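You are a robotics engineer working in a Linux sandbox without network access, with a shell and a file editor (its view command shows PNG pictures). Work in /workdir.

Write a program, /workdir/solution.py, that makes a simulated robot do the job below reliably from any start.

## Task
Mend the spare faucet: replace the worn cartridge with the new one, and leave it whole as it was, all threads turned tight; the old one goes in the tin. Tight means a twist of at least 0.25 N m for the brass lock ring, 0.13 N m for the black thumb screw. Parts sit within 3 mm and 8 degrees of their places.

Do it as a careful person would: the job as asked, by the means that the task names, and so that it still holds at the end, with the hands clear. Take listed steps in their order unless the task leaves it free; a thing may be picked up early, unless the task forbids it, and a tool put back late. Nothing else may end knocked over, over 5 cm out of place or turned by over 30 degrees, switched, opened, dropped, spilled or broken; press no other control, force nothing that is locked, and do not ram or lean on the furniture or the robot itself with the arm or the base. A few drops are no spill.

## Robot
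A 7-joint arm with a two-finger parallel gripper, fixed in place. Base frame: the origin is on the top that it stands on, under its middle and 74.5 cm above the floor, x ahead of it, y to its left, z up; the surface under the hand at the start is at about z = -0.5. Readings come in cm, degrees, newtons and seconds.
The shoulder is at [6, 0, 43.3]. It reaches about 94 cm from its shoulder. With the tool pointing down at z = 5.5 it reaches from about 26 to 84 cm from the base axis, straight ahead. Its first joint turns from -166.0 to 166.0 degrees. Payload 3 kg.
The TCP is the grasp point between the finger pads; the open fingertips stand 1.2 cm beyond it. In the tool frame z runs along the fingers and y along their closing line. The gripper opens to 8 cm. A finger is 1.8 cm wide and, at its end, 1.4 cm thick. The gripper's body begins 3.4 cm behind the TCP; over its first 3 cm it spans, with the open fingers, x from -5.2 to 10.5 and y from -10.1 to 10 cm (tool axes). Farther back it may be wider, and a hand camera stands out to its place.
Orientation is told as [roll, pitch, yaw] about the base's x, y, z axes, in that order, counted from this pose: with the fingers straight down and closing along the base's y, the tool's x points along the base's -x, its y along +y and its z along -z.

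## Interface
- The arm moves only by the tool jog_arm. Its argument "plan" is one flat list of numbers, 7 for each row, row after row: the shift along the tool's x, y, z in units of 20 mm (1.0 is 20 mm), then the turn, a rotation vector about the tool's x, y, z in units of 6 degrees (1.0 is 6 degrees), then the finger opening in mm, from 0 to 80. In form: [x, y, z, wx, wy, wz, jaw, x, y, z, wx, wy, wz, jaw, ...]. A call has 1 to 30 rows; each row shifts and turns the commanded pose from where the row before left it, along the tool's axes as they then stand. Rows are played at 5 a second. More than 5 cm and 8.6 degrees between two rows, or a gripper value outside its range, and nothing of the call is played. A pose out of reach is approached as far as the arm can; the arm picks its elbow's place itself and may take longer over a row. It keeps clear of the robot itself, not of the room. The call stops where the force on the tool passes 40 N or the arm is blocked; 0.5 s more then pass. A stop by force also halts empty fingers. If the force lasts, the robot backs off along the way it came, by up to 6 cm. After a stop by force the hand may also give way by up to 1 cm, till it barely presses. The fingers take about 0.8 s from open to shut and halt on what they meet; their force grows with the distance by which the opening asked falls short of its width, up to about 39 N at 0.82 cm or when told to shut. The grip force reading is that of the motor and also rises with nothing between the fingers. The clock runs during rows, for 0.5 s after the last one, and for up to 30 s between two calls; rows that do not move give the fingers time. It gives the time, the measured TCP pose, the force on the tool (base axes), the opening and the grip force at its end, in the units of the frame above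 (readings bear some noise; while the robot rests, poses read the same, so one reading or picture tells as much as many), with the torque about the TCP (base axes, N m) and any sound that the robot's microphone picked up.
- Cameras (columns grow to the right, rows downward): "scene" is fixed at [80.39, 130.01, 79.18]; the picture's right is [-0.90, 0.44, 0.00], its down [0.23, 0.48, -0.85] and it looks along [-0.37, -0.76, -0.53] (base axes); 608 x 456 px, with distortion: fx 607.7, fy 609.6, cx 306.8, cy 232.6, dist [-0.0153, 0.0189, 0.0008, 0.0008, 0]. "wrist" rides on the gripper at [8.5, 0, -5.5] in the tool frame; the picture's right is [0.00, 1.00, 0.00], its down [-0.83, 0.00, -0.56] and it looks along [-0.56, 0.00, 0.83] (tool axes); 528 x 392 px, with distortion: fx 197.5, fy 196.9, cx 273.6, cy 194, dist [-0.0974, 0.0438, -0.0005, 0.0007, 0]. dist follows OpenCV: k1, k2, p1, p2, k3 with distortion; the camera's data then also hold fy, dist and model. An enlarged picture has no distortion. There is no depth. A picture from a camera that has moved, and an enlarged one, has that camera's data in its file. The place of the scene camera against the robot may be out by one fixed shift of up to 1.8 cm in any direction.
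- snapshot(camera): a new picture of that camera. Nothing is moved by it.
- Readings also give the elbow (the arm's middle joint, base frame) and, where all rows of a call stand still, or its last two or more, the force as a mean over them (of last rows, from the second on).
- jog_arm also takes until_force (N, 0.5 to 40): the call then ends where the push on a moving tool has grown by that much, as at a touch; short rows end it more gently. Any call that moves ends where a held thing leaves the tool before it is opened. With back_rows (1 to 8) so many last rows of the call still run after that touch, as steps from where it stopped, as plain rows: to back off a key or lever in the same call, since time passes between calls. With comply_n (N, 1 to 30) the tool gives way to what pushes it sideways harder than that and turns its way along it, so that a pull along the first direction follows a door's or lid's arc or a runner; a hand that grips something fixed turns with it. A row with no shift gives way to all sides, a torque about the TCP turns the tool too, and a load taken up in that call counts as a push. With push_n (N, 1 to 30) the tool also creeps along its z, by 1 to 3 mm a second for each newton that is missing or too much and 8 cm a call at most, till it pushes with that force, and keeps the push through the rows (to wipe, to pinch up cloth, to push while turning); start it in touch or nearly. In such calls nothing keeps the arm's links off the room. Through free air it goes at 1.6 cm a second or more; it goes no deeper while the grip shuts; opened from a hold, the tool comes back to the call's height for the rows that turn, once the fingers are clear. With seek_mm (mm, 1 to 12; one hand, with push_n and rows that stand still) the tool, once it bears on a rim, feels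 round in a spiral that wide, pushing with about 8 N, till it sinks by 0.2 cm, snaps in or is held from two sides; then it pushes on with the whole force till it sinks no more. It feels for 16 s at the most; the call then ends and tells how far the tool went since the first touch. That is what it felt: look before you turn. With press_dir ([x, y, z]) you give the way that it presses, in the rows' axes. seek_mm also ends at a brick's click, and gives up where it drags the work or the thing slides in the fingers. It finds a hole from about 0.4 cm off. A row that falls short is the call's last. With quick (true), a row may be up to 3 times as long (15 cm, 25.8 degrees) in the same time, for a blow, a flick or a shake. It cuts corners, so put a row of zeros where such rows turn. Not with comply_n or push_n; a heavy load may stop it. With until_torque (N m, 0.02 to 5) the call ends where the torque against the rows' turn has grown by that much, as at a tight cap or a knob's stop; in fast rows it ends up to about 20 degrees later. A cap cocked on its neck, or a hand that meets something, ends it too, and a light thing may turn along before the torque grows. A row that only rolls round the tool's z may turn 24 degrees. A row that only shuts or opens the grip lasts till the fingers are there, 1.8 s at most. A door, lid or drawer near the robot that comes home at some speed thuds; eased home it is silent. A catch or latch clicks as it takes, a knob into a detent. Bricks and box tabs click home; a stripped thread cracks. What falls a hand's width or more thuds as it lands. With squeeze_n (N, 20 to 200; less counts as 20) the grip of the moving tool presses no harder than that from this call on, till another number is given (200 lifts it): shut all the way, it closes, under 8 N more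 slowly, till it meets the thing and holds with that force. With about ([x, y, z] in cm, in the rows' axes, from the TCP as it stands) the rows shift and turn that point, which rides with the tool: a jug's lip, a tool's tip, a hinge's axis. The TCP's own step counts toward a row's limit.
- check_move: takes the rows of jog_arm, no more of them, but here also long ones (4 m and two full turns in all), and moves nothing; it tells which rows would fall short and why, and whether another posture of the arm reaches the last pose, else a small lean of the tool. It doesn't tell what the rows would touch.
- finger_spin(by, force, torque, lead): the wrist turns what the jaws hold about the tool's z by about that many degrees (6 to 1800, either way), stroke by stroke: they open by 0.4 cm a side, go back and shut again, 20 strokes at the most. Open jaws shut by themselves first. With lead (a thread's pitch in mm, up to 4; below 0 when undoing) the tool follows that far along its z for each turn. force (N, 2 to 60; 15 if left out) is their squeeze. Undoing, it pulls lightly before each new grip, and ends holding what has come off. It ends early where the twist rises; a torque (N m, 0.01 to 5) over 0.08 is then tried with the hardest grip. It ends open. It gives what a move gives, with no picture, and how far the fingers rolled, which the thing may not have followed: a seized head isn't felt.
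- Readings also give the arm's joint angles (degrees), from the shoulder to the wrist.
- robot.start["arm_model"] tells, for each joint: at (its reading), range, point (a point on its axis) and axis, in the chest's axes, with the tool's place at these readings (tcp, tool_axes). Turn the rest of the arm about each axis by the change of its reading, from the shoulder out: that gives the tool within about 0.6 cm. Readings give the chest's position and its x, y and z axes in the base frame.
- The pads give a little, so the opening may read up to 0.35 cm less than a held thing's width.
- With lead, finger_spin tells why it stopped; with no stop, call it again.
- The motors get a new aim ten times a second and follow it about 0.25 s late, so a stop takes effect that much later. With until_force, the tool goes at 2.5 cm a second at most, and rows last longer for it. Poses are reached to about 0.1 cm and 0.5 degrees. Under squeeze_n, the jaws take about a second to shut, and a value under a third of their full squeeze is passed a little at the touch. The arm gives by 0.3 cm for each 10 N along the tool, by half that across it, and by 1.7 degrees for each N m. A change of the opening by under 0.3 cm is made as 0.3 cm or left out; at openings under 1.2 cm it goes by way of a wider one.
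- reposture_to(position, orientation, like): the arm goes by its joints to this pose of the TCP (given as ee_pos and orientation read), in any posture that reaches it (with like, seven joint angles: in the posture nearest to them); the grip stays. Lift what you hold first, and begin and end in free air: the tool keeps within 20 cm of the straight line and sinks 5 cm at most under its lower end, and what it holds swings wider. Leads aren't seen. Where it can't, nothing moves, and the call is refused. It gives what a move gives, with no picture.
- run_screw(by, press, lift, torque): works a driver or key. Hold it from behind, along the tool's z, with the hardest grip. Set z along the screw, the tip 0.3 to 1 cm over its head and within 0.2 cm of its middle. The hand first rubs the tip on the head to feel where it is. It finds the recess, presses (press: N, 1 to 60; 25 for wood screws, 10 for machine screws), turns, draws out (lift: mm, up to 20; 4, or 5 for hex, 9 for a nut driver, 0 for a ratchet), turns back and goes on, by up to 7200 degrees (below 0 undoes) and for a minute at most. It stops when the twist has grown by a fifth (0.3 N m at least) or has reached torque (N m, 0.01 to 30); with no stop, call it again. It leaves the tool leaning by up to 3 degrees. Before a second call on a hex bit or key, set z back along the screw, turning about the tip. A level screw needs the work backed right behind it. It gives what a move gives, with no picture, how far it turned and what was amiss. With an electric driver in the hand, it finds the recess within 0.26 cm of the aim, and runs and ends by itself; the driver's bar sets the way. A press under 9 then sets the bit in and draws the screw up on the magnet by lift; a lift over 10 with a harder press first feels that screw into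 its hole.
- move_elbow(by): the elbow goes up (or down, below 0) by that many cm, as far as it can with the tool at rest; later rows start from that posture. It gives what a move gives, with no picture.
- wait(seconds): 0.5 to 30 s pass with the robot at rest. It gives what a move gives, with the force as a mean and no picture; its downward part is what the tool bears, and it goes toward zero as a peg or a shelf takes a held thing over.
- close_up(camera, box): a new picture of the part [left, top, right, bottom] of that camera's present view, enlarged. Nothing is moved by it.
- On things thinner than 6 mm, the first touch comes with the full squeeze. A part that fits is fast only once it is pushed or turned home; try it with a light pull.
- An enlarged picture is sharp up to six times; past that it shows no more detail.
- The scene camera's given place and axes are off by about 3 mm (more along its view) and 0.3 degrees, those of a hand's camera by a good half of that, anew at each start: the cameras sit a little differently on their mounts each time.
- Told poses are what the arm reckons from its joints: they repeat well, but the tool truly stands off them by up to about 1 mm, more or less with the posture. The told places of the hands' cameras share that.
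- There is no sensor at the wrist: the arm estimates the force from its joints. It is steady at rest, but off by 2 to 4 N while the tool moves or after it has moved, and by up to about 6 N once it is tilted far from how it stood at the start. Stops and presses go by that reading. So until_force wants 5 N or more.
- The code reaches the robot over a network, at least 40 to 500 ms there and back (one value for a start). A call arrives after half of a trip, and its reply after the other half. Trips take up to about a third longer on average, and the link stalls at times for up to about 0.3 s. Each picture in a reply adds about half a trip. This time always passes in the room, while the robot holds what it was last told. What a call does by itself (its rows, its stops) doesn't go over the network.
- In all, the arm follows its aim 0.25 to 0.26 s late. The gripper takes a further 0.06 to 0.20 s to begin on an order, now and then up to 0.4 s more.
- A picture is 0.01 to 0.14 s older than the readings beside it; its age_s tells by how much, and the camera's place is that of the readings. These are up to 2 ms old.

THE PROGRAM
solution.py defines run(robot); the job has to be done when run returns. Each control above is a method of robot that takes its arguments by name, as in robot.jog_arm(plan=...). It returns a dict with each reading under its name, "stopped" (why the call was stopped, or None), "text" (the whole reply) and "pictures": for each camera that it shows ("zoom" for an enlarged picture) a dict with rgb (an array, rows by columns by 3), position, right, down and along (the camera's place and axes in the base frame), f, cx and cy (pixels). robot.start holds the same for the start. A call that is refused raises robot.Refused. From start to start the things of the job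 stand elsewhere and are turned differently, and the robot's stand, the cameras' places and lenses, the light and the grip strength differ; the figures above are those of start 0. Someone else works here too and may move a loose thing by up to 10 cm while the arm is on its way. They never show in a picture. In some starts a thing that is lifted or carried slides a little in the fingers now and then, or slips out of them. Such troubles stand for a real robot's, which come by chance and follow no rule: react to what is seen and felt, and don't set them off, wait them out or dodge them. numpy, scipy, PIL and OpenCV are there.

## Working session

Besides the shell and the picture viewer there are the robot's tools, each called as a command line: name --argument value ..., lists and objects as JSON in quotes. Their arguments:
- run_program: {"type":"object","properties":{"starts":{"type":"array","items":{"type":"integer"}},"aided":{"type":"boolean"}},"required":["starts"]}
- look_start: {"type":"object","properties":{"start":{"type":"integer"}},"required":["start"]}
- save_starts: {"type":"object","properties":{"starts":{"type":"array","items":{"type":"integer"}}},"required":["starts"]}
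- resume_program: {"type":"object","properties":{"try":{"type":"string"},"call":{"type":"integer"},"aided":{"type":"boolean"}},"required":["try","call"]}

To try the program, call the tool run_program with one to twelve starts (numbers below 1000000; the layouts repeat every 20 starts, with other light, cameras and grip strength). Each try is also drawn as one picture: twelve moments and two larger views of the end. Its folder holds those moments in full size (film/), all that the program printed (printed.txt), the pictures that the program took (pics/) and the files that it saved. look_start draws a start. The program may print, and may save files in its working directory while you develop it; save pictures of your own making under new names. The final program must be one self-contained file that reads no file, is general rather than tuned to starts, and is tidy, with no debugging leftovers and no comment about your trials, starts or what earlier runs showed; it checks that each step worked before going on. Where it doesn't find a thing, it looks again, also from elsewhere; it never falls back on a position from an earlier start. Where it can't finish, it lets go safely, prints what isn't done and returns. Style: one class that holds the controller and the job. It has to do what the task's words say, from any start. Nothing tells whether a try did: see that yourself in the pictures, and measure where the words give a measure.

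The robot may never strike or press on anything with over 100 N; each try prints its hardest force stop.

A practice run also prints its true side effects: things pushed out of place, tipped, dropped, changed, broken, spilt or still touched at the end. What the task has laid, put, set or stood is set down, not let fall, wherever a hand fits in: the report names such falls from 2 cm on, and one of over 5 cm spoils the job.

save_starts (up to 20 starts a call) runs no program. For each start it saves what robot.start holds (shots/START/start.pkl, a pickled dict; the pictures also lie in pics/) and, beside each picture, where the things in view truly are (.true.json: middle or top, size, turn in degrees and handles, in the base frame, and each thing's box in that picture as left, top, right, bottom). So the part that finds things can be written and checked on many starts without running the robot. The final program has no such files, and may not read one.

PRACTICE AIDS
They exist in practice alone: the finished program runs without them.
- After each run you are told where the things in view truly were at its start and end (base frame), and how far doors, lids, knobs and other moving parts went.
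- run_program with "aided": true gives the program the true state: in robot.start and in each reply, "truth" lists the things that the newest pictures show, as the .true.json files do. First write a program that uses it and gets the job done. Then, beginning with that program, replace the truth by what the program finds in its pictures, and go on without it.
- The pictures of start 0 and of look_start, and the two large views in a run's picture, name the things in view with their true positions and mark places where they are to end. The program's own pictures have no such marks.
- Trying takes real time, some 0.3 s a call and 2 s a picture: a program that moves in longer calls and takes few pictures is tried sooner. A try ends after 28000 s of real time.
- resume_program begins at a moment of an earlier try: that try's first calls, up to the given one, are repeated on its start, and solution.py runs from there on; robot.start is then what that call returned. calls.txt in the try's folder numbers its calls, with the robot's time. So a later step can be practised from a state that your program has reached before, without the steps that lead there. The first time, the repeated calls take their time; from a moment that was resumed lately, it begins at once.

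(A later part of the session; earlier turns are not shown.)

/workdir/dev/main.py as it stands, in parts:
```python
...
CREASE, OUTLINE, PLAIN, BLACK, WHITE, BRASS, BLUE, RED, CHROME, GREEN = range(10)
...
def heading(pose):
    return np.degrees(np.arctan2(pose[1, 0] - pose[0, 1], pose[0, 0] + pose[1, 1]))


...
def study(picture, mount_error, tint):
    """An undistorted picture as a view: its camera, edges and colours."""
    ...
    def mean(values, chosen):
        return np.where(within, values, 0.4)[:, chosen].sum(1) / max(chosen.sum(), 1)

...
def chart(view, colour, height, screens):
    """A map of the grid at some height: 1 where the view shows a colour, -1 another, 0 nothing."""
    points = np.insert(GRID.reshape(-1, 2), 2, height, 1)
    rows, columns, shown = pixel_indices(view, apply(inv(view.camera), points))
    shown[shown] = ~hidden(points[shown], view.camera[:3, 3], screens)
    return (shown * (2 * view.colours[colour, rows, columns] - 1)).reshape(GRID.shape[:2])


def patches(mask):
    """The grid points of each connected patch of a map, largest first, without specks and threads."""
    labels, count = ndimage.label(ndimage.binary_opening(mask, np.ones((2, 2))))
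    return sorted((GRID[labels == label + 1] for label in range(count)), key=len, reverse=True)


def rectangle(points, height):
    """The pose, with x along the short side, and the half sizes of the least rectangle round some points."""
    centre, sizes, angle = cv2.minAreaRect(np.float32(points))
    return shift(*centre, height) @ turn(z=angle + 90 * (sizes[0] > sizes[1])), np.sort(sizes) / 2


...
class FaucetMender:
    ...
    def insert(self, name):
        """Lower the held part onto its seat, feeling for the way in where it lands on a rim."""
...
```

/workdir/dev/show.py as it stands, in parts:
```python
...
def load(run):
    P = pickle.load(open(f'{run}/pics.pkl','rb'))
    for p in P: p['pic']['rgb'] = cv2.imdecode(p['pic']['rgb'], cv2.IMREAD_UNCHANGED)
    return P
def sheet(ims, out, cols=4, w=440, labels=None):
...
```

```bash
cd /workdir && sed -n 760,1100p dev/main.py
```

```text
        self.find_tin()
        self.note('new', 'lost', self.board)
        self.search('new')

    # ------------------------------------------------------------ handling

    def reach(self, name, goals, costs, lift):
        """Hover over one of some tool poses, given in a thing's frame, and see it there; tell which."""
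        for _ in range(5):
            if self.chain(name)[-1] == 'lost':
                self.search(self.chain(name)[-2])
            base, expected = self.chain(name)[-2], self.pose(name)
            chosen = self.approach([expected @ goal for goal in goals], costs, lift, base)
            if not self.see_standing(base):
                self.note(base, 'lost')
            elif spacing(expected, self.pose(name)) < 0.6 and norm(rotvec(inv(expected) @ self.pose(name))) < 12:
                return chosen
        raise RuntimeError(f'the {name} part cannot be made out from nearby')

    def open_round(self, name):
        self.fingers(PARTS[name].width * self.scale + 1.8)

    def grip(self, name, goal, squeeze=200):
        """Lower the open fingers round a part and close them on it."""
        self.go(shift(z=max(self.aim[2, 3] - goal[2, 3], 0)) @ goal)
        if not self.go(goal, 2.5, 8) and self.tool[2, 3] > goal[2, 3] + 0.3:
            raise RuntimeError(f'the fingers met something over the {name} part')
        self.fingers(0, squeeze)
        if abs(self.state['width'] - PARTS[name].width * self.scale) > 0.25:
            raise RuntimeError(f'the fingers missed the {name} part')

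    def release(self, carrier, pose):
        """Ease the push on the held part, let go of it and lift the hand away."""
        name = self.held()
        self.note(name, carrier, pose)
        self.rise(self.tool[2, 3] - self.aim[2, 3])
        self.open_round(name)
        self.rise(4.5)

    def press(self, name, wrist=0):
        """Press on a fitted part with the fingertips; tell how far above its seat it stands."""
        part = PARTS[name]
        goal = over(self.seat(name), part.top * self.scale + TIP, wrist)
        self.fingers(part.straddle * self.scale)
        self.approach([goal], [0], 4.5, 'faucet')
        if self.steer(shift(z=1.2) @ goal, 2.5, 8):
            self.steer(shift(z=-1.8) @ goal, 0.8, part.push)
        height = self.tool[2, 3] - goal[2, 3]
        self.go(shift(z=max(height, 0) + 4.5) @ goal)
        return height

    def take(self, name):
        """Grip a part wherever it is and lift it clear."""
        part = PARTS[name]
        screwed = {'lever': 'screw', 'ring': 'ring'}.get(name)
        if screwed and 'faucet' in self.chain(screwed):
            self.unscrew(screwed)
        goals, costs = [], []
        for lean in (0, 12, -12, 25, -25, 45, -45, 52, -52):
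            tips = part.tips * self.scale + (0.2 if name == 'screw' else 0.9) * abs(np.sin(np.radians(lean)))
            for yaw in range(0, 360, part.grips):
                goals.append(shift(z=tips) @ turn(z=yaw) @ turn(y=lean) @ shift(z=TIP) @ FINGERS_DOWN)
                costs.append(abs(lean) / 5)
        self.open_round(name)
        chosen = self.reach(name, goals, costs, 5 if 'faucet' in self.chain(name) else 3.5)
        fitted = self.places[name] if 'faucet' in self.chain(name) else None
        goal = self.pose(name) @ goals[chosen]
        self.grip(name, goal)
        self.note(name, 'hand')
        self.places[name][1][1, 3] = 0
        if not fitted:
            self.rise(1.5, 3)
        elif not (self.rise(0.8, 0.5, 14 if screwed else 32) and self.rise(part.clear - self.height(name), 1.5, 32)):
            self.go(goal, 1.5)
            self.release(fitted[0], self.pose(fitted[0]) @ fitted[1])
            raise RuntimeError(f'the {name} part does not come off')

    def set_down(self, spots, costs, lift, target=None):
        """Stand the held part on the best of some spots."""
        name = self.held()
        self.see_held()
        spot = spots[self.approach([spot @ inv(self.places[name][1]) for spot in spots], costs, lift, target)]
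        self.see_held()
        if target == 'tin' and not (self.see_tin(self.look()) and self.in_tin(spot[:2, 3])):
            raise RuntimeError('the tin is not where it was')
        goal = spot @ inv(self.places[name][1])
        self.go(shift(z=lift) @ goal)
        self.go(shift(z=0.6) @ goal, 2.5, 6)
        self.go(shift(z=-1.4) @ goal, 0.8, 6)
        if self.tool[2, 3] > goal[2, 3] + 0.9:
            raise RuntimeError(f'something lies under the {name} part')
        landed = self.pose(name)
        self.release('room', shift(*landed[:2, 3], spot[2, 3]) @ turn(z=heading(landed)))
        if not self.see_standing(name):
            self.search(name)

    def park(self):
        """Stand the held part on a roomy place of the board."""
        name = self.held()
        things = skin(self.shape('room'), 9)[:, :2]
        ends = np.array([[0, 0, 0], [4, 0, 0], [7.5, 0, 0]] if name == 'lever' else [[0, 0, 0]])
        wide, long = self.board_size - 5
        spots, costs = [], []
        for x in np.arange(3 - wide, wide, 2):
            for y in np.arange(-long, long, 2):
                for yaw in range(0, 360, 45):
                    spot = self.board @ shift(x, y) @ turn(z=yaw)
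                    points = apply(spot, ends)[:, :2]
                    room = norm(points[:, None] - things, axis=-1).min()
                    if room > 4.5 and 30 < radius(spot) < 72 and inside(points, self.board, self.board_size - 3).all():
                        spots.append(spot)
                        costs.append(max(0, 8 - room) + max(0, abs(radius(spot) - 52) - 14) / 2
                                     + spacing(spot, self.tool) / 15 + max(0, x - wide + 3) / 3)
        self.set_down(spots, costs, 1.5)

    def insert(self, name):
        """Lower the held part onto its seat, feeling for the way in where it lands on a rim."""
        part = PARTS[name]
        seats = [shift(z=part.seat * self.scale) @ turn(z=yaw) for yaw in range(0, 360, part.seats)]
        self.see_held()
        for _ in range(3):
            goals = [seat @ inv(self.places[name][1]) for seat in seats]
            seat = seats[self.reach(part.carrier, goals, np.zeros(len(seats)), part.clear)]
            for height in (part.clear - 0.3, part.entry + 0.5):
                if not self.see_held():
                    raise RuntimeError(f'the {name} part sits askew in the fingers')
                goal = self.pose(part.carrier) @ seat @ inv(self.places[name][1])
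                self.steer(shift(z=height) @ goal, 2.0, 8)
            self.steer(shift(z=part.entry + 0.25) @ goal, 0.8, 6)
            self.steer(shift(z=-0.6) @ goal, 0.8, 6)
            if self.height(name) > 0.75:
                self.play([self.aim] * 3, push_n=part.push if name == 'new' else 6, seek_mm=3)
            if self.height(name) < 0.9:
                return self.release(part.carrier, self.seat(name))
            self.rise(part.clear - self.height(name), 1.5, 32)
        raise RuntimeError(f'the {name} part does not go on')

    # ------------------------------------------------------------ threads

    def grip_thread(self, name, height, wrist, squeeze):
        """Swing the open fingers round a threaded part, some height above its seat, and grip it."""
        goal = over(self.seat(name), PARTS[name].tips * self.scale + TIP + height, wrist)
        self.roll(wrist_turn(self.aim) - wrist, 110)
        self.grip(name, goal, squeeze)

    def hover_thread(self, name, wrist):
        self.open_round(name)
        goal = over(self.seat(name), PARTS[name].tips * self.scale + TIP, wrist)
        self.reach('faucet', [inv(self.pose('faucet')) @ goal @ turn(z=yaw) for yaw in (0, 120, 240)], [0, 5, 5], 5)

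    def unscrew(self, name):
        """Turn a part until it lifts freely, and leave it resting on its thread."""
        thread = THREADS[name]
        self.hover_thread(name, -110)
        for stroke in range(14):
            self.grip_thread(name, thread.pitch * min(stroke * 220 / 360, thread.turns), -110, 20 if stroke else 200)
            self.roll(-30, 75 if stroke else 25)
            self.roll(-190)
            loose = stroke > 2 and self.rise(0.6, 0.6, 7)
            if loose:
                self.rise(-0.5, 1.0)
            self.open_round(name)
            if loose:
                self.note(name, PARTS[name].carrier, shift(z=thread.pitch * thread.turns) @ self.seat(name))
                return self.rise(5)
        raise RuntimeError(f'the {name} does not come undone')

    def twist(self, limit=np.inf):
        """The torque met while rolling on in small steps, which stop at a limit."""
        readings = []
        while len(readings) < 10:
            self.roll(2.5)
            readings.append(self.state['moment'][2])
            if len(readings) > 1 and min(readings[-2:]) > limit:
                return min(readings[-2:])
        return np.mean(readings[2:])

    def tighten(self, name):
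        """Run a part down its thread with a light grip, then turn it with the hardest until it resists twice."""
        thread = THREADS[name]
        self.hover_thread(name, 110)
        for stroke in range(16):
            left = max(thread.turns - stroke * 200 / 360, 0)
            self.grip_thread(name, thread.pitch * left, 125, 20)
            self.rise(-0.15)
            self.roll(220 if left else 150)
            self.open_round(name)
            if not left and self.feels_tight(name):
                break
        else:
            raise RuntimeError(f'the {name} does not tighten')
        self.rise(5)
        self.note(name, PARTS[name].carrier, self.seat(name))
        if self.press(name) > 0.2:
            raise RuntimeError(f'the {name} binds above its seat')

    def feels_tight(self, name):
        thread = THREADS[name]
        wrist, idle = wrist_turn(self.aim), self.twist()
        for _ in range(2):
            self.grip_thread(name, 0, wrist, 200)
            twist = self.twist(idle + thread.ample) - idle
            self.open_round(name)
            if twist < thread.tight:
                return False
        return True

    # ------------------------------------------------------------ the job

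    def remove(self, name):
        """Take a part off the faucet and stand it on the board."""
        if 'lost' in self.chain(name):
            self.search(self.chain(name)[-2])
        if 'faucet' in self.chain(name):
            self.take(name)
            if name == 'lever' and 'lever' in self.chain('screw'):
                self.note('screw', 'lever', self.seat('screw'))
            self.park()

    def discard(self, name):
        """Stand a part in the tin."""
        if 'lost' in self.chain(name):
            self.search(self.chain(name)[-2])
        if not self.in_tin((self.pose(name) @ shift(z=3))[:2, 3]):
            self.take(name)
            self.find_tin()
            along = [0, *np.linspace(-1, 1, 4) * (self.tin_size[1] - 3.3)]
            spots = [self.pose('tin') @ shift(0, y, TIN_FLOOR) @ turn(z=yaw) for y in along for yaw in range(0, 360, 45)]
            costs = [spacing(spot, self.pose('tin')) + 2 * max(0, radius(spot) - 76) for spot in spots]
            self.set_down(spots, costs, 5, 'tin')
        if not self.in_tin((self.pose(name) @ shift(z=3))[:2, 3]):
            raise RuntimeError(f'the {name} part is not in the tin')

    def fit(self, name):
        """Put a part on the faucet, and press it home unless it is threaded."""
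        if name == 'screw' and 'faucet' in self.chain(name):
            if self.press(name) > -0.5:
                return
            self.note(name, 'lost', self.board)
        self.take(name)
        self.insert(name)
        if name not in THREADS:
            for wrist in (0, -90, 45):
                height = self.press(name, wrist)
                if abs(height) < 0.15:
                    return
            self.note(name, PARTS[name].carrier if height > 0 else 'lost', shift(z=height) @ self.seat(name))
            raise RuntimeError(f'the {name} part is not home')

    def get_clear(self):
        """Put down whatever is held and lift the hand away."""
        try:
            if self.held():
                name = self.held()
                on_faucet = spacing(self.pose(name), self.pose('faucet')) < 3
                self.rise(max(PARTS[name].clear - self.height(name), 0) if on_faucet else 1.5, 1.5, 32)
                self.park()
        except (RuntimeError, self.robot.Refused):
            if self.held():
                self.rise(self.floor - self.aim[2, 3], 2.0, 6)
                self.release('lost', self.pose(self.held()))
        self.fingers(self.state['width'] + 1.5 if self.opening == 0 else self.opening)
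        self.rise(np.clip(self.floor + 24 - self.aim[2, 3], 0, 6))

    def attempt(self, step, *arguments):
        """Try a step a few times, getting clear after each setback; tell the last setback if it never works."""
        setback = None
        for _ in range(5):
            try:
                if setback:
                    self.get_clear()
                step(*arguments)
                return None
            except (RuntimeError, self.robot.Refused) as trouble:
                setback = trouble
        return setback

    def mend(self):
        steps = [('find the faucet, the tin and the new cartridge', self.survey),
                 ('take off the thumb screw and the lever', self.remove, 'lever'),
                 ('take off the dome', self.remove, 'dome'),
                 ('take off the lock ring', self.remove, 'ring'),
                 ('put the worn cartridge in the tin', self.discard, 'worn'),
                 ('fit the new cartridge', self.fit, 'new'),
                 ('fit the lock ring', self.fit, 'ring'),
                 ('tighten the lock ring', self.tighten, 'ring'),
                 ('fit the dome', self.fit, 'dome'),
                 ('fit the lever', self.fit, 'lever'),
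                 ('fit the thumb screw', self.fit, 'screw'),
                 ('tighten the thumb screw', self.tighten, 'screw')]
        setback = None
        while steps and not (setback := self.attempt(*steps[0][1:])):
            del steps[0]
        self.attempt(self.get_clear)
        print(f'Not done ({setback}): ' + '; '.join(step[0] for step in steps) if steps else 'The faucet is mended.')


def run(robot):
    FaucetMender(robot).mend()
```

```bash
cd /workdir && cat dev/harness.py dev/mk.py dev/show.py; ls runs | tail -20; nproc
```

```text
# ================================================================ DEV HARNESS
import pickle, traceback, time, base64, zlib, sys
NAMES = {'new cartridge': 'new', 'worn cartridge': 'worn', 'tap lever': 'lever', 'chrome dome': 'dome', 'black thumb screw': 'screw', 'brass lock ring': 'ring', 'spare faucet': 'faucet', 'scrap': 'tin', 'tap parts board': 'board'}
CENTRE = {'new': (0, 0, 3.55), 'worn': (0, 0, 3.55), 'lever': (3.27, 0, 1.35), 'dome': (0, 0, 1.38), 'screw': (0, 0, 1.17), 'ring': (0, 0, .85), 'faucet': (3.13, 0, 5.0), 'tin': (0, 0, .45)}
KEEP = ('aim', 'opening', 'lens', 'mount', 'mount_error', 'tint', 'floor', 'scale', 'furniture', 'board', 'board_size', 'tin_size', 'places')
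LOG = open('log.txt', 'w'); PICS = []; LAST = {}
np.set_printoptions(suppress=True, precision=2, linewidth=200)
_locate, _study = locate, study
def study(picture, *a):
    d = dict(picture); d['rgb'] = cv2.imencode('.jpg', picture['rgb'], [1, 95])[1]
    PICS.append(dict(pic=d, args=a, tag='', camera='wrist')); return _study(picture, *a)
def locate(view, solids, guesses, scatter, screens, pivot=None):
    LAST['r'] = r = _locate(view, solids, guesses, scatter, screens, pivot); return r
class Proxy:
    def __init__(self, robot): self._r = robot; self.n = 0; self.start = robot.start; self.Refused = robot.Refused; self.job = None
    def __getattr__(self, k):
        f = getattr(self._r, k)
        def g(**a):
            self.n += 1; r = f(**a)
            if self.job: self.job.absorb(k, a, r)
            return r
        return g
class Done(BaseException): pass
class Dev(FaucetMender):
    def log(self, *a): print(self.robot.n, f"{self.state['clock']:.0f}s", *[round(float(v), 3) if isinstance(v, (float, np.floating)) else v for v in a], file=LOG, flush=True)
    def absorb(self, k, a, r):
        if r.get('heard'): self.log('heard', r['heard'])
        if k == 'check_move' and 'fall short' in r['text']: self.log('check', r['text'][:130])
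        if r.get('stopped') and "row's line" not in r['stopped']: self.log('STOP', r['stopped'][:100], r.get('the tool went since the first touch', ''))
        if k == 'move_elbow': self.log('elbow', self.state['elbow'], r['elbow'], np.subtract(r['ee_pos'], self.state['ee_pos']), r['joint angles'])
        for t in r.get('truth') or []:
            n = NAMES.get(t['name'])
            if n:
                t['c'] = np.array(t.get('centre', t.get('top'))); o = self.T.get(n); self.T[n] = t
                if o is not None and n in self.places and 'hand' not in self.chain(n) and norm(o['c'] - t['c']) > 0.9: self.log('!! MOVED', n, o['c'], t['c'], t.get('tilt'), 'tool', self.tool[:3, 3])
    def error(self, n, pose):
        if n not in self.T: return ''
        t = self.T[n]; e = apply(pose, np.array([CENTRE[n]]) * self.scale)[0] - t['c']; p = {'new': 90, 'worn': 90, 'tin': 180}.get(n, 360)
        tilt = np.degrees(np.arccos(np.clip(pose[2, 2], -1, 1)))
        return f"err {e} tilt {tilt:.1f}/{t.get('tilt')}" + ('' if n in ('ring', 'dome', 'screw') else f" yaw {(heading(pose) - t['yaw'] + 90 + p / 2) % p - p / 2:.1f}")
    def snap(self):
        d = {k: getattr(self, k) for k in KEEP}; d['lens'] = {**self.lens, 'rgb': self.lens['rgb'].shape}; d['furniture'] = self.furniture[2:]; d['tin'] = self.solids.get('tin')
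        return pickle.loads(pickle.dumps(d))
    def restore(self, d):
        vars(self).update(d); self.lens = {**self.lens, 'rgb': np.zeros(self.lens['rgb'], np.uint8)}; self.furniture = STAND + self.furniture
        self.solids = faucet_solids(self.scale)
        if d['tin']: self.solids['tin'] = d['tin']
    def look(self, *a):
        v = super().look(*a); s = self.snap(); s['furniture'] = []
        PICS[-1].update(snap=s, tool=self.tool, width=self.state['width'], truth=dict(self.T), tag='wide'); return v
    def see(self, name, scatter, guesses=None, *a):
        c = self.places[name][0]; before = self.pose(name); t0 = time.process_time(); ok = super().see(name, scatter, guesses, *a); score, pose = LAST['r']
        PICS[-1].update(tag=f'{name} {c} {score:.2f}', name=name, scatter=scatter, guesses=guesses, result=(score, pose))
        d = inv(self.tool) @ pose @ inv(before) @ self.tool
        self.log('see' if ok else 'MISS', f'#{len(PICS) - 1}', name, c, score, self.error(name, pose), f'chg {d[:3, 3]} {rotvec(d).round(1)}' if c == 'hand' else '', f'{time.process_time() - t0:.1f}s')
        return ok
    def see_tin(self, view):
        ok = super().see_tin(view); self.log('tin', f'#{len(PICS) - 1}', ok, ok and (self.error('tin', self.pose('tin')), self.tin_size * 2), self.T.get('tin', {}).get('size')); return ok
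    def find_board(self):
        super().find_board(); t = self.T.get('board', {}); self.log('board', self.board[:2, 3], heading(self.board), self.board_size * 2, t.get('c'), t.get('yaw'), t.get('size'))
    def calibrate(self):
        super().calibrate(); self.log('CAL', self.scale, 'floor', self.floor, self.T.get('faucet', {}).get('foot_top_z'), self.error('dome', self.pose('dome')), self.mount_error[:3, 3], rotvec(self.mount_error))
    def press(self, name, *a, **k):
        h = super().press(name, *a, **k); self.log('PRESS', name, h, self.T.get(name, {}).get('tilt')); return h
    def grip(self, name, goal, squeeze=200):
        try: super().grip(name, goal, squeeze)
        finally: self.log('grip' if sys._getframe(1).f_code.co_name == 'take' else '  stroke', name, self.state['width'] / self.scale, self.state['grip_force'], (inv(goal) @ self.tool)[:3, 3], self.state['contact_force'], self.T.get(name, {}).get('yaw'), self.T.get('faucet', {}).get('yaw'))
    def approach(self, goals, costs, lift, target=None):
        t0 = time.process_time(); i = super().approach(goals, costs, lift, target); g = goals[i]
        if len(goals) > 3: self.log('approach', len(goals), 'wrist', round(wrist_turn(g)), 'lean', round(np.degrees(np.arccos(min(1, -g[2, 2])))), 'gap', self.clearance([g], target), 'at', (inv(self.board) @ g)[:2, 3], 'r', round(radius(g)), f'{time.process_time() - t0:.1f}s')
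        return i
    def twist(self, *a):
        r = super().twist(*a); self.log('  twist', r, *a); return r
    def steer(self, goal, speed, force):
        ok = super().steer(goal, speed, force)
        if self.held(): n = self.held(); self.log('  steer', ok, 'h', self.height(n), 'off', (self.pose(n) - self.seat(n))[:2, 3], self.state['contact_force'], 'tilt', self.T.get(n, {}).get('tilt'))
        return ok
    def release(self, carrier, pose):
        n = self.held(); self.log('release', n, carrier, 'dz', self.pose(n)[2, 3] - pose[2, 3], self.state['contact_force'], 'tilt', self.T.get(n, {}).get('tilt')); super().release(carrier, pose)
    def attempt(self, step, *a):
        key = ' '.join([step.__name__, *a])
        if self.skip:
            if key != self.skip: return None
            self.skip = None
        self.log('====', key); self.states[key] = (self.robot.n, self.snap())
        if key == CONFIG.get('stop'): raise Done()
        if key in CONFIG: CONFIG[key](self)
        def logged(*a):
            try: step(*a)
            except (RuntimeError, self.robot.Refused) as e:
                self.log('!! SETBACK', e, [f.name for f in traceback.extract_tb(e.__traceback__)][1:], self.state['joint angles']); raise
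        return super().attempt(logged, *a)
    def verdict(self):
        T = self.T
        if not all(n in T for n in PARTS): return
        f = T['faucet']; z0 = f['foot_top_z'][0]
        self.log('END', {n: (round(T[n]['foot_top_z'][0] - z0 - (PARTS[n].seat + 11.93 * (n == 'screw')) * float(self.scale), 2), T[n]['tilt']) for n in PARTS if n != 'worn'},
                 'lever yaw', T['lever']['yaw'] - f['yaw'], 'new yaw', (T['new']['yaw'] - f['yaw'] + 45) % 90 - 45, 'worn', T['worn']['c'] - T['tin']['c'], 'faucet', f['yaw'] - self.yaw0 if hasattr(self, 'yaw0') else '')
def run(robot):
    p = Proxy(robot)
    if 'resume' in CONFIG:
        j = Dev.__new__(Dev); j.robot = p; j.skip, blob = CONFIG['resume']; j.restore(pickle.loads(zlib.decompress(base64.b64decode(blob)))); j.read(robot.wait(seconds=0.5)); p.n = CONFIG['call'] + 1
    else: j = Dev(p); j.skip = None
    j.T = {}; j.states = {}; p.job = j; j.absorb('', {}, robot.start)
    if 'faucet' in j.T: j.yaw0 = j.T['faucet']['yaw']
    try: j.mend()
    except Done: pass
    except Exception: j.log('CRASH', traceback.format_exc())
    finally:
        j.verdict(); pickle.dump(PICS, open('pics.pkl', 'wb')); pickle.dump(j.states, open('states.pkl', 'wb'))
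CONFIG = {}
"""mk.py [stop=key] [resume=run:key] [extra=file]"""
import sys, pickle, zlib, base64
s = open('/workdir/dev/main.py').read() + open('/workdir/dev/harness.py').read()
for a in sys.argv[1:]:
    k, v = a.split('=', 1)
    if k == 'stop': s += f"CONFIG['stop'] = {v!r}\n"
    if k == 'extra': s += open(v).read()
    if k == 'resume':
        run, key = v.split(':'); n, d = pickle.load(open(f'/workdir/runs/{run}/states.pkl', 'rb'))[key]; print('resume at call', n)
        s += f"CONFIG['resume'] = {key!r}, {base64.b64encode(zlib.compress(pickle.dumps(d)))!r}\nCONFIG['call'] = {n}\n"
compile(s, 'solution.py', 'exec'); open('/workdir/solution.py', 'w').write(s)
import sys, pickle, cv2, numpy as np
def load(run):
    P = pickle.load(open(f'{run}/pics.pkl','rb'))
    for p in P: p['pic']['rgb'] = cv2.imdecode(p['pic']['rgb'], cv2.IMREAD_UNCHANGED)
    return P
def sheet(ims, out, cols=4, w=440, labels=None):
    T=[]
    for i,im in enumerate(ims):
        h=int(w*392/528); t=cv2.resize(im,(w,h),interpolation=cv2.INTER_AREA).copy()
        if labels: cv2.putText(t,str(labels[i]),(4,16),cv2.FONT_HERSHEY_SIMPLEX,0.5,(255,255,0),1,cv2.LINE_AA)
        T.append(t)
    while len(T)%cols: T.append(np.zeros_like(T[0]))
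    M=np.vstack([np.hstack(T[i:i+cols]) for i in range(0,len(T),cols)])
    cv2.imwrite(out,M[...,::-1])
if __name__=='__main__':
    P=load(sys.argv[1])
    if len(sys.argv)==2:
        for i,p in enumerate(P): print(i,p['tag'],p['camera'],p['pic']['rgb'].shape, round(p['pic']['f']))
    else:
        idx=eval(sys.argv[2]); sheet([P[i]['pic']['rgb'] for i in idx],'m1.png',int(sys.argv[3]) if len(sys.argv)>3 else 4,int(sys.argv[4]) if len(sys.argv)>4 else 440,[f"{i} {P[i]['tag']}" for i in idx])
def pick(items, cols=4, w=440):
    ims=[];lab=[]
    for run,tag,*k in items:
        P=[p for p in load('runs/'+run) if p['tag']==tag]
        if not P: continue
        p=P[k[0] if k else -1]; ims.append(p['pic']['rgb']); lab.append(run[4:]+' '+tag)
    sheet(ims,'m1.png',cols,w,lab)
019_start9
020_start10
020_start11
020_start13
020_start14
020_start16
020_start19
020_start2
020_start3
020_start4
020_start6
020_start7
020_start8
021_start10
022_start10
025_start14
025_start20
025_start32
026_start20
027_start20
2
```

```bash
cd /workdir && python3 - <<'E'
import sys; sys.path.insert(0,'dev')
from show import *
ims=[];lab=[]
for s in range(20):
    d=pickle.load(open(f'shots/{s}/start.pkl','rb'))
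    ims.append(d['pictures']['wrist']['rgb']); lab.append(f"{s} {np.round(d['ee_pos'])}")
sheet(ims,'m1.png',5,360,lab)
ims=[]
for s in range(20):
    d=pickle.load(open(f'shots/{s}/start.pkl','rb'))
    ims.append(d['pictures']['scene']['rgb'])
sheet(ims,'m2.png',5,380,lab)
print(d['pictures']['scene'].keys(), d.keys())
E
cat runs/025_start32/log.txt
```

```text
dict_keys(['position', 'right', 'down', 'along', 'f', 'cx', 'cy', 'fy', 'dist', 'model', 'age_s', 'rgb']) dict_keys(['stopped', 'text', 'clock', 'ee_pos', 'orientation', 'contact_force', 'moment', 'width', 'grip_force', 'joint angles', 'elbow', 'chest position', 'chest axes', 'pictures', 'arm_model'])
0 0s ==== survey
11 16s board [14.27 44.43] 168.996 [28.43 58.15] [14.2 44.6 -0.2] -101.0 [59.5, 29.0, 0.9]
15 22s see #6 faucet lost 0.622 err [-0.04 -0.07 -0.75] tilt 0.0/0 yaw -0.0  1.3s
18 27s see #7 faucet room 0.635 err [-0.02 -0.14 -0.6 ] tilt 0.2/0 yaw 0.1  1.1s
21 32s see #8 faucet room 0.637 err [-0.05 -0.02 -0.45] tilt 0.2/0 yaw -0.2  1.0s
24 37s see #9 faucet room 0.616 err [-0.09 -0.11 -0.59] tilt 0.4/0 yaw -0.1  1.0s
27 42s see #10 faucet room 0.571 err [-0.18 -0.16 -0.46] tilt 0.2/0 yaw 1.0  1.0s
30 47s see #11 faucet room 0.612 err [-0.05  0.02 -0.63] tilt 0.1/0 yaw -0.5  0.9s
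33 51s see #12 faucet room 0.623 err [-0.14  0.01 -0.88] tilt 0.2/0 yaw -0.2  1.0s
39 65s PRESS lever -0.057 3
39 65s CAL 0.975 floor 0.193 [0.2, 10.0] err [-0.03 -0.07  0.05] tilt 0.0/0 [-0.02  0.07  0.12] [-0.32 -0.09 -0.04]
42 68s tin #13 True ('err [ 0.06 -0.97  0.03] tilt 0.0/None yaw -0.3', array([ 8.92, 11.96])) [10.6, 8.2]
46 70s MISS #15 new lost 0.12 err [-4.43 46.41 -1.9 ] tilt 90.0/0 yaw -22.6  0.9s
47 70s MISS #16 new lost 0.059 err [-0.21 33.3  -1.9 ] tilt 90.0/0 yaw 44.2  0.8s
48 70s MISS #17 new lost 0.061 err [-2.17 33.02 -1.9 ] tilt 90.0/0 yaw -18.9  0.8s
49 70s MISS #18 new lost 0.127 err [ 0.67 45.45 -1.9 ] tilt 90.0/0 yaw -16.7  0.7s
50 70s MISS #19 new lost 0.101 err [-2.58 46.08 -1.9 ] tilt 90.0/0 yaw -19.9  0.7s
54 80s see #21 new lost 0.698 err [-0.01  0.1  -0.05] tilt 0.0/0 yaw 2.8  0.8s
54 80s ==== remove lever
```

View /workdir/m1.png

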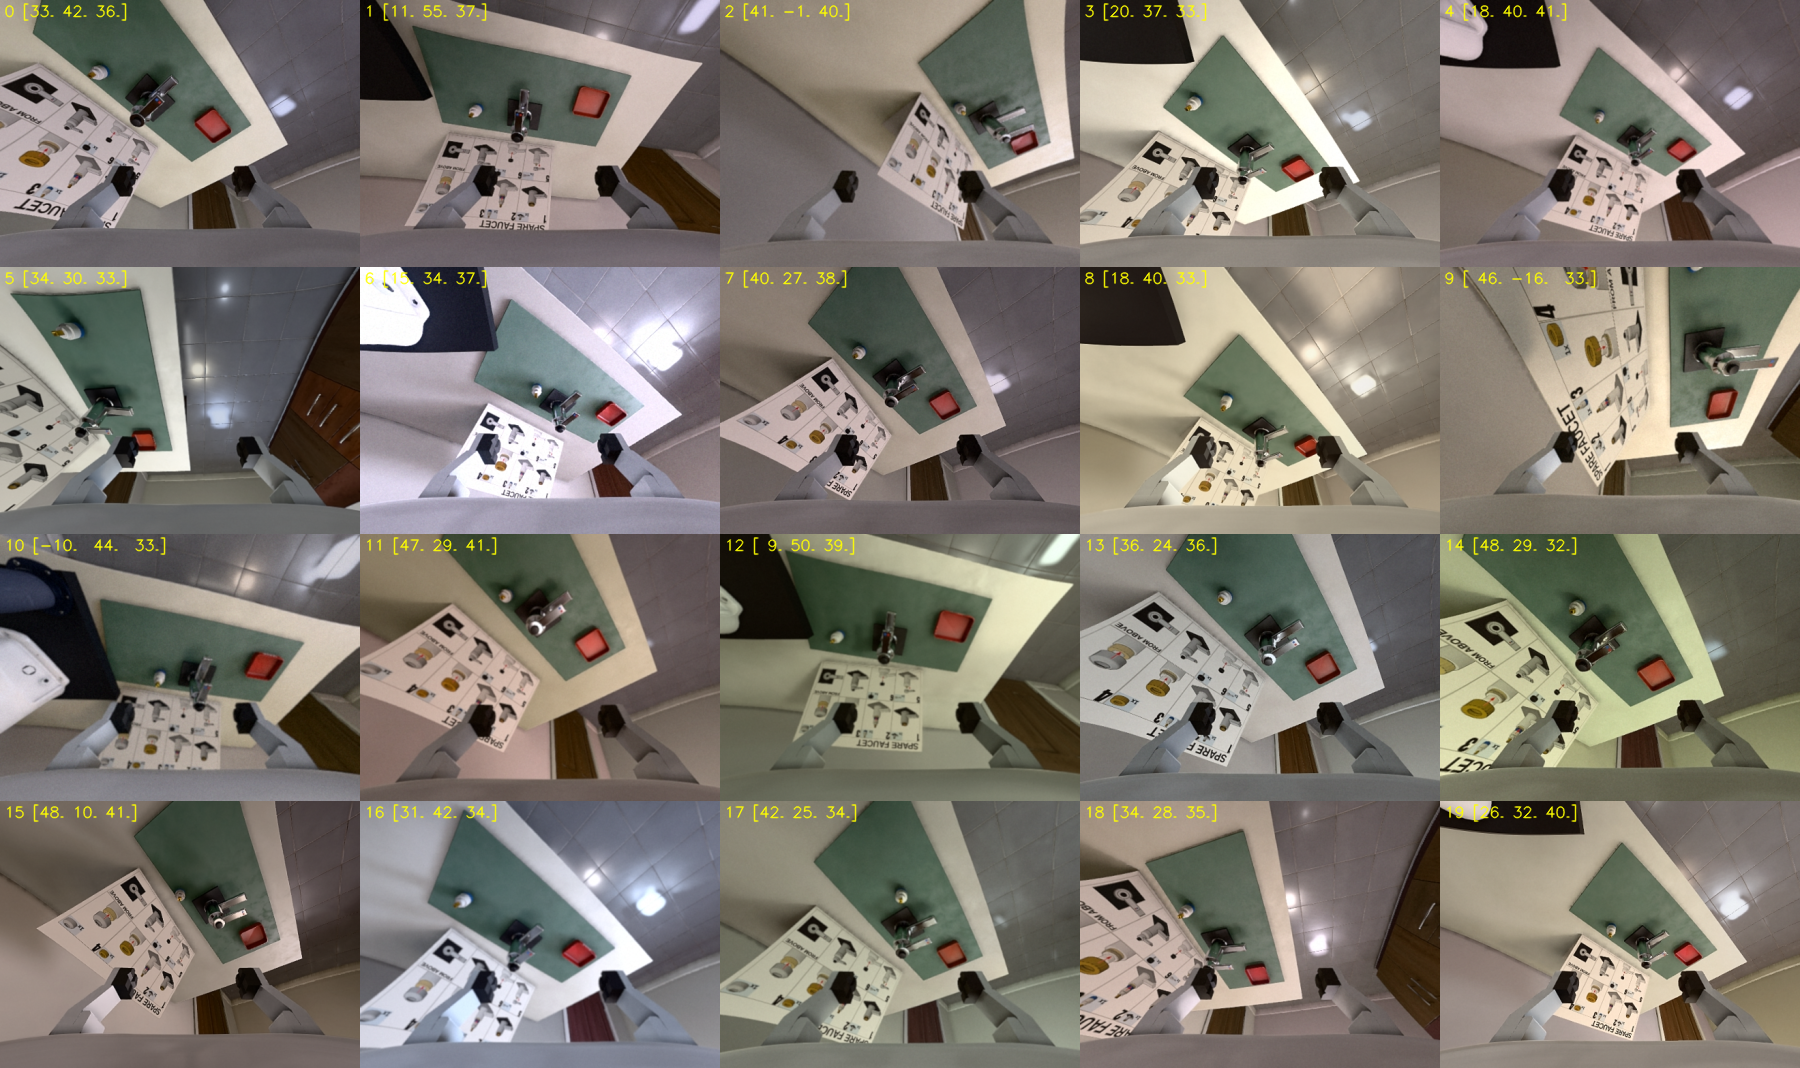

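View /workdir/m2.png

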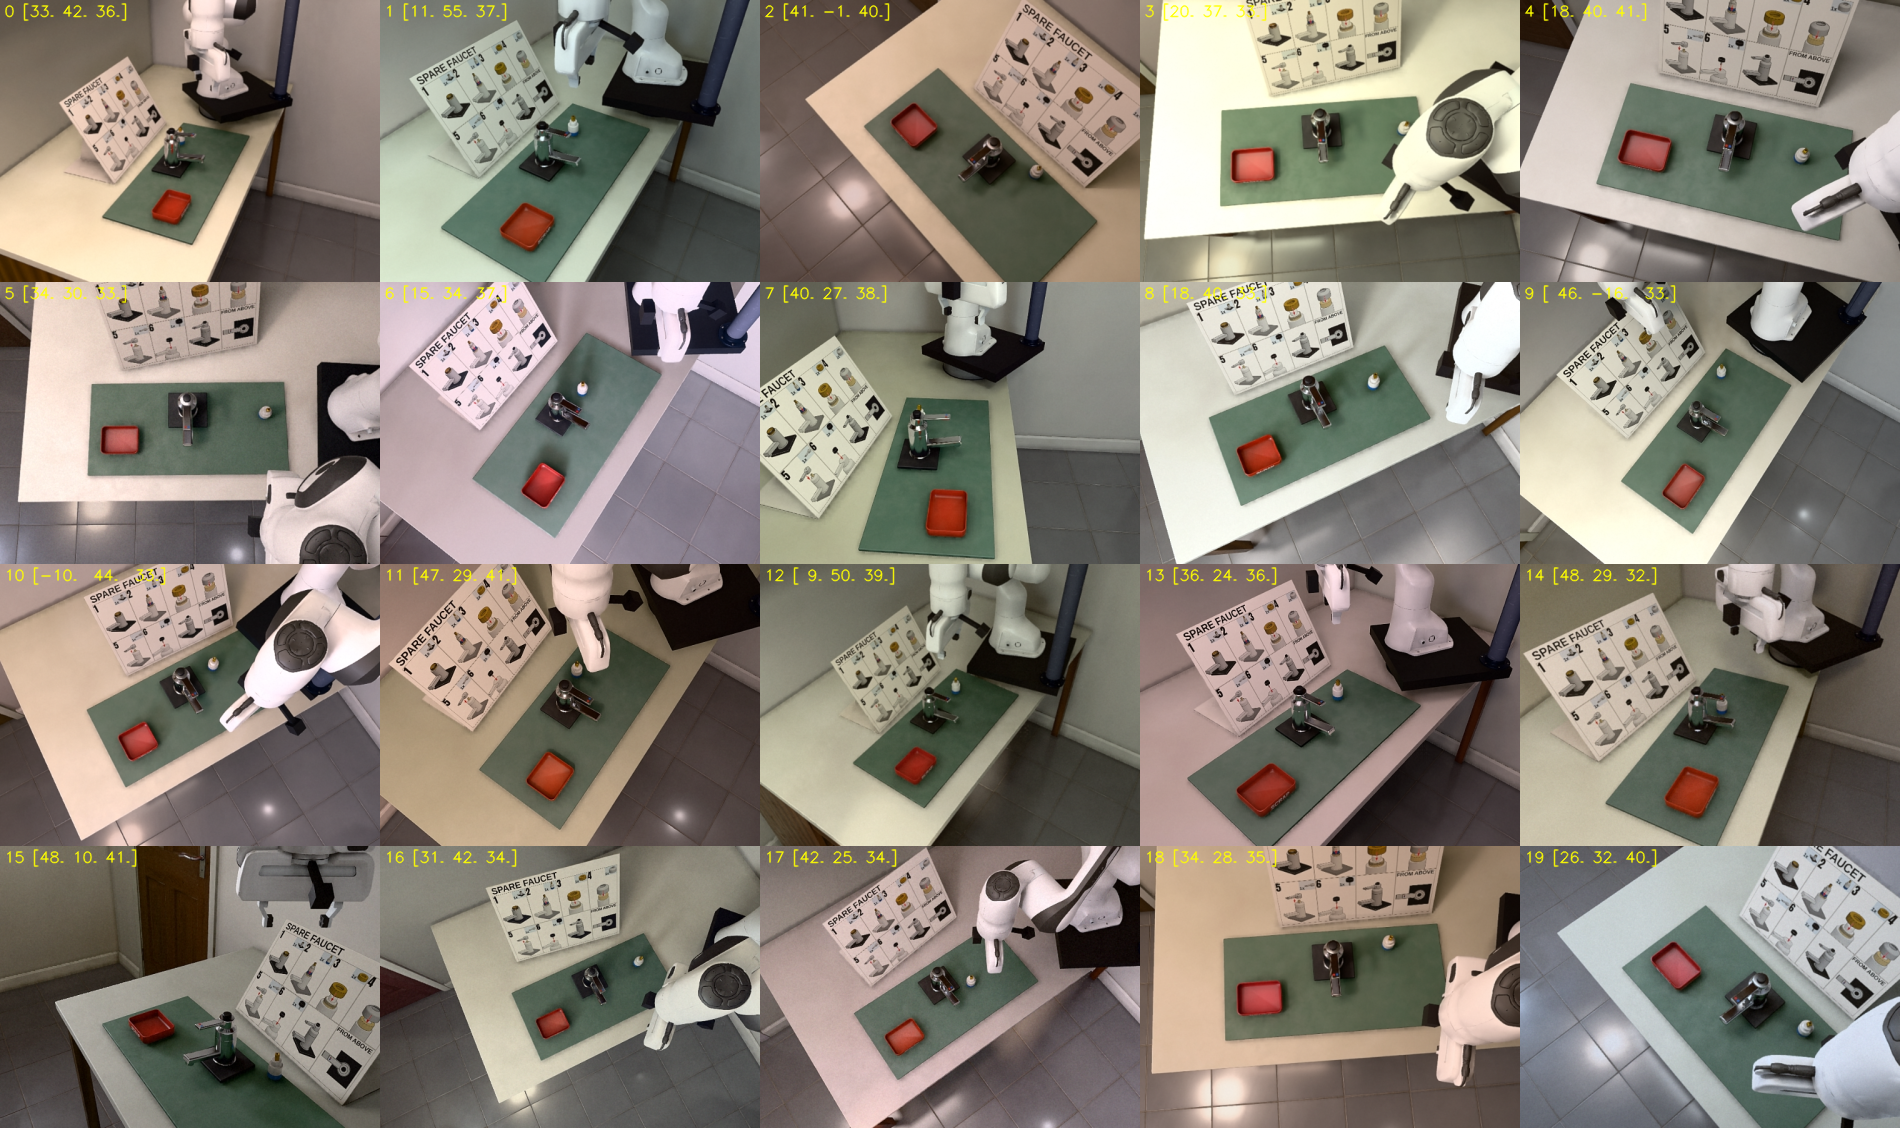

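```bash
cd /workdir && python3 - <<'E'
import sys; sys.path.insert(0,'dev')
from show import *
P=load('runs/025_start32'); Q=load('runs/025_start14')
ims=[p['pic']['rgb'] for p in P]+[p['pic']['rgb'] for p in Q[:3]]
sheet(ims,'m1.png',5,360,[f"{i} {p['tag']}" for i,p in enumerate(P+Q[:3])])
for p in P+Q[:5]:
    if p['tag']=='wide':
        g=np.float32(p['pic']['rgb'][-15:]).mean((0,1)); print(g/g.mean(), p['args'][1])
E
ls runs/020_start10
```

```text
[1.0688299 1.0046047 0.9265652] [1.0993352  1.0084372  0.89222753]
[1.046364  1.0010085 0.9526277] [1.0993352  1.0084372  0.89222753]
[1.0670688  1.0099778  0.92295337] [1.0993352  1.0084372  0.89222753]
[1.0959978 1.0075688 0.8964334] [1.0993352  1.0084372  0.89222753]
[1.0519083 1.0008351 0.9472568] [1.0993352  1.0084372  0.89222753]
[1.0750029  1.0127089  0.91228825] [1.0993352  1.0084372  0.89222753]
[1.0738192  1.0118972  0.91428375] [1.0993352  1.0084372  0.89222753]
[1.0733469 1.0121124 0.9145407] [1.0993352  1.0084372  0.89222753]
[1.0776514 1.0058174 0.9165312] [1.0993352  1.0084372  0.89222753]
[1.0813061 1.0006685 0.9180254] [1.0760748  1.0608591  0.86306614]
[1.0790005 0.9965262 0.9244734] [1.0760748  1.0608591  0.86306614]
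[1.0823191  1.0002555  0.91742545] [1.0760748  1.0608591  0.86306614]
[1.0799359  0.99963194 0.920432  ] [1.0760748  1.0608591  0.86306614]
[1.082542  0.9993589 0.9180991] [1.0760748  1.0608591  0.86306614]
calls.txt
film
film.png
pics
pics.pkl
printed.txt
solution.py
```

View /workdir/m1.png

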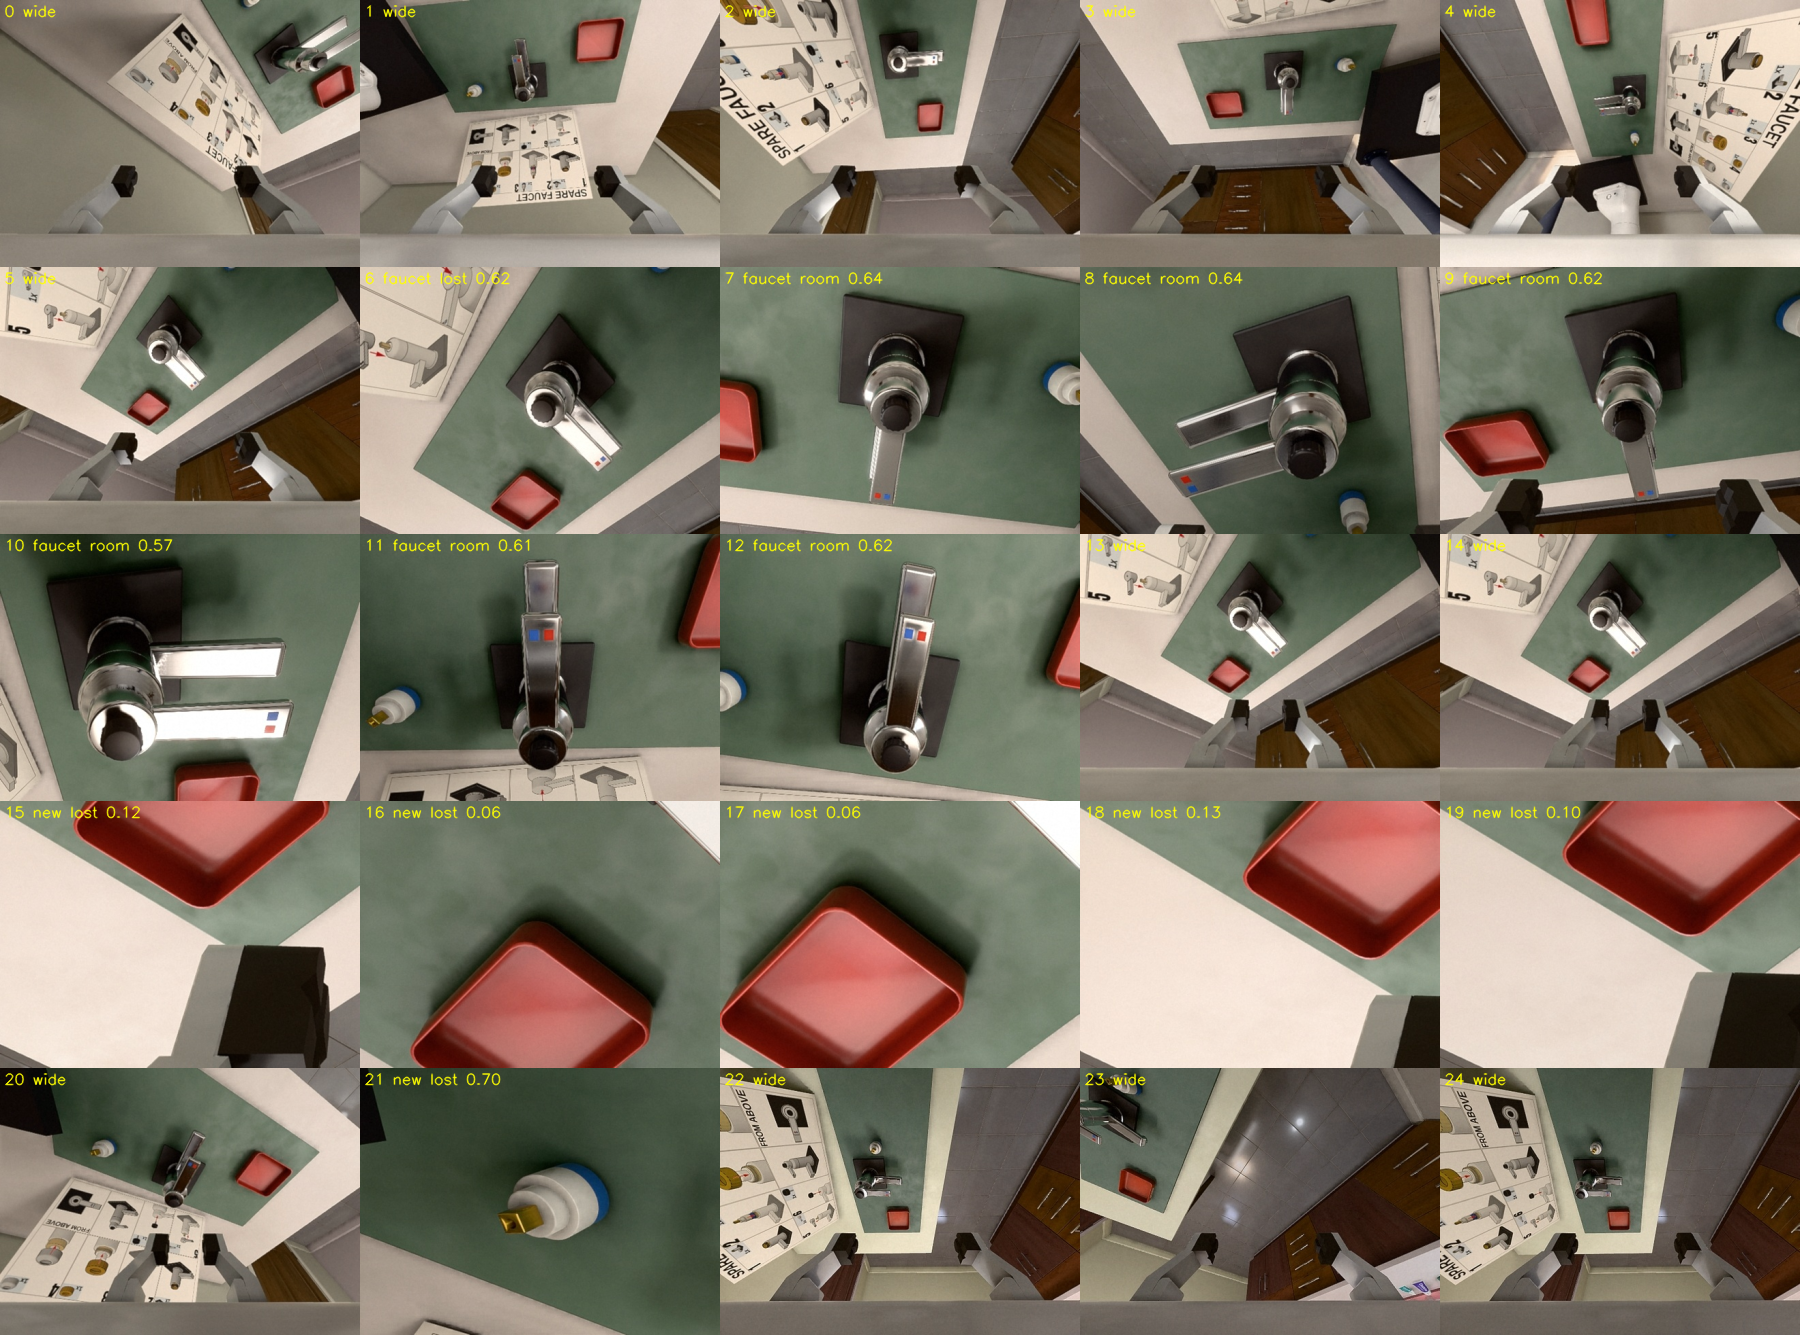

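```bash
cd /workdir && cat > dev/t7.py <<'E'
import sys, json; sys.path.insert(0,'dev')
from show import *
from main import *
ims=[];lab=[]
for s in range(60):
    d=pickle.load(open(f'shots/{s}/start.pkl','rb')); p=d['pictures']['scene']
    import glob
    T={t['name']:t for f in glob.glob(f'shots/{s}/pics/*.true.json') for t in (lambda j: j if isinstance(j,list) else j['things'])(json.load(open(f)))}
    rgb=np.float32(p['rgb']).reshape(-1,3); v=rgb.min(1); g=np.median(rgb[v>np.percentile(v,70)],0); tint=g/g.mean()
    view=study(p,np.eye(4),tint)
    f=patches(chart(view,GREEN,0.4,[])>0)
    b=T['tap parts board']; c=np.array(b.get('centre',b.get('top')))[:2]
    fr,h=rectangle(f[0],0.4)
    print(s,[len(x) for x in f[:3]], (f[0].mean(0)-c).round(1), (fr[:2,3]-c).round(1), (2*h).round(1), round((heading(fr)-b['yaw'])%180-90,1), np.round(p['dist'][0],2), round(p['f']))
E
python3 dev/t7.py
```

```text
0 [5716] [-2.  -2.2] [-1.  -2.6] [29.1 63.3] 0.1 -0.02 608
1 [6255, 20] [-0.6 -1.5] [ 0.3 -0.8] [30.1 63.7] 0.3 -0.02 548Traceback (most recent call last):
  File "/workdir/dev/t7.py", line 12, in <module>
    b=T['tap parts board']; c=np.array(b.get('centre',b.get('top')))[:2]
      ~^^^^^^^^^^^^^^^^^^^
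KeyError: 'tap parts board'
```

```bash
cd /workdir && python3 - <<'E'
import sys; sys.path.insert(0,'dev')
from show import *
from main import *
import glob
ims=[];lab=[]
for r in sorted(glob.glob('runs/020_*'))[:1]:
    P=load(r); print([(p['tag'],round(p['pic']['f']),'dist' in p['pic']) for p in P])
for r,idx in (('025_start32',[0,1,2,5,20]),('025_start14',[0,1,3]),('026_start20',[0,1]),('027_start20',[0,1])):
    try: P=load('runs/'+r)
    except Exception as e: print(r,e); continue
    g=np.float32(P[0]['pic']['rgb'][-15:]).mean((0,1)); tint=g/g.mean()
    for i in idx:
        if i>=len(P): continue
        v=study(P[i]['pic'],np.eye(4),tint); im=P[i]['pic']['rgb'].copy(); ims.append(im.copy()); im[v.colours[GREEN]]=(0,255,0); im[v.colours[RED]]=(255,0,0); ims.append(im); lab+= [r,r]
sheet(ims,'m1.png',6,300,lab)
E
```

```text
[('over', 198, True), ('over', 479, True), ('over', 198, True), ('body', 478, False), ('body', 478, False), ('body', 481, False), ('body', 478, False), ('trouble', 198, True), ('trouble', 479, True)]
```

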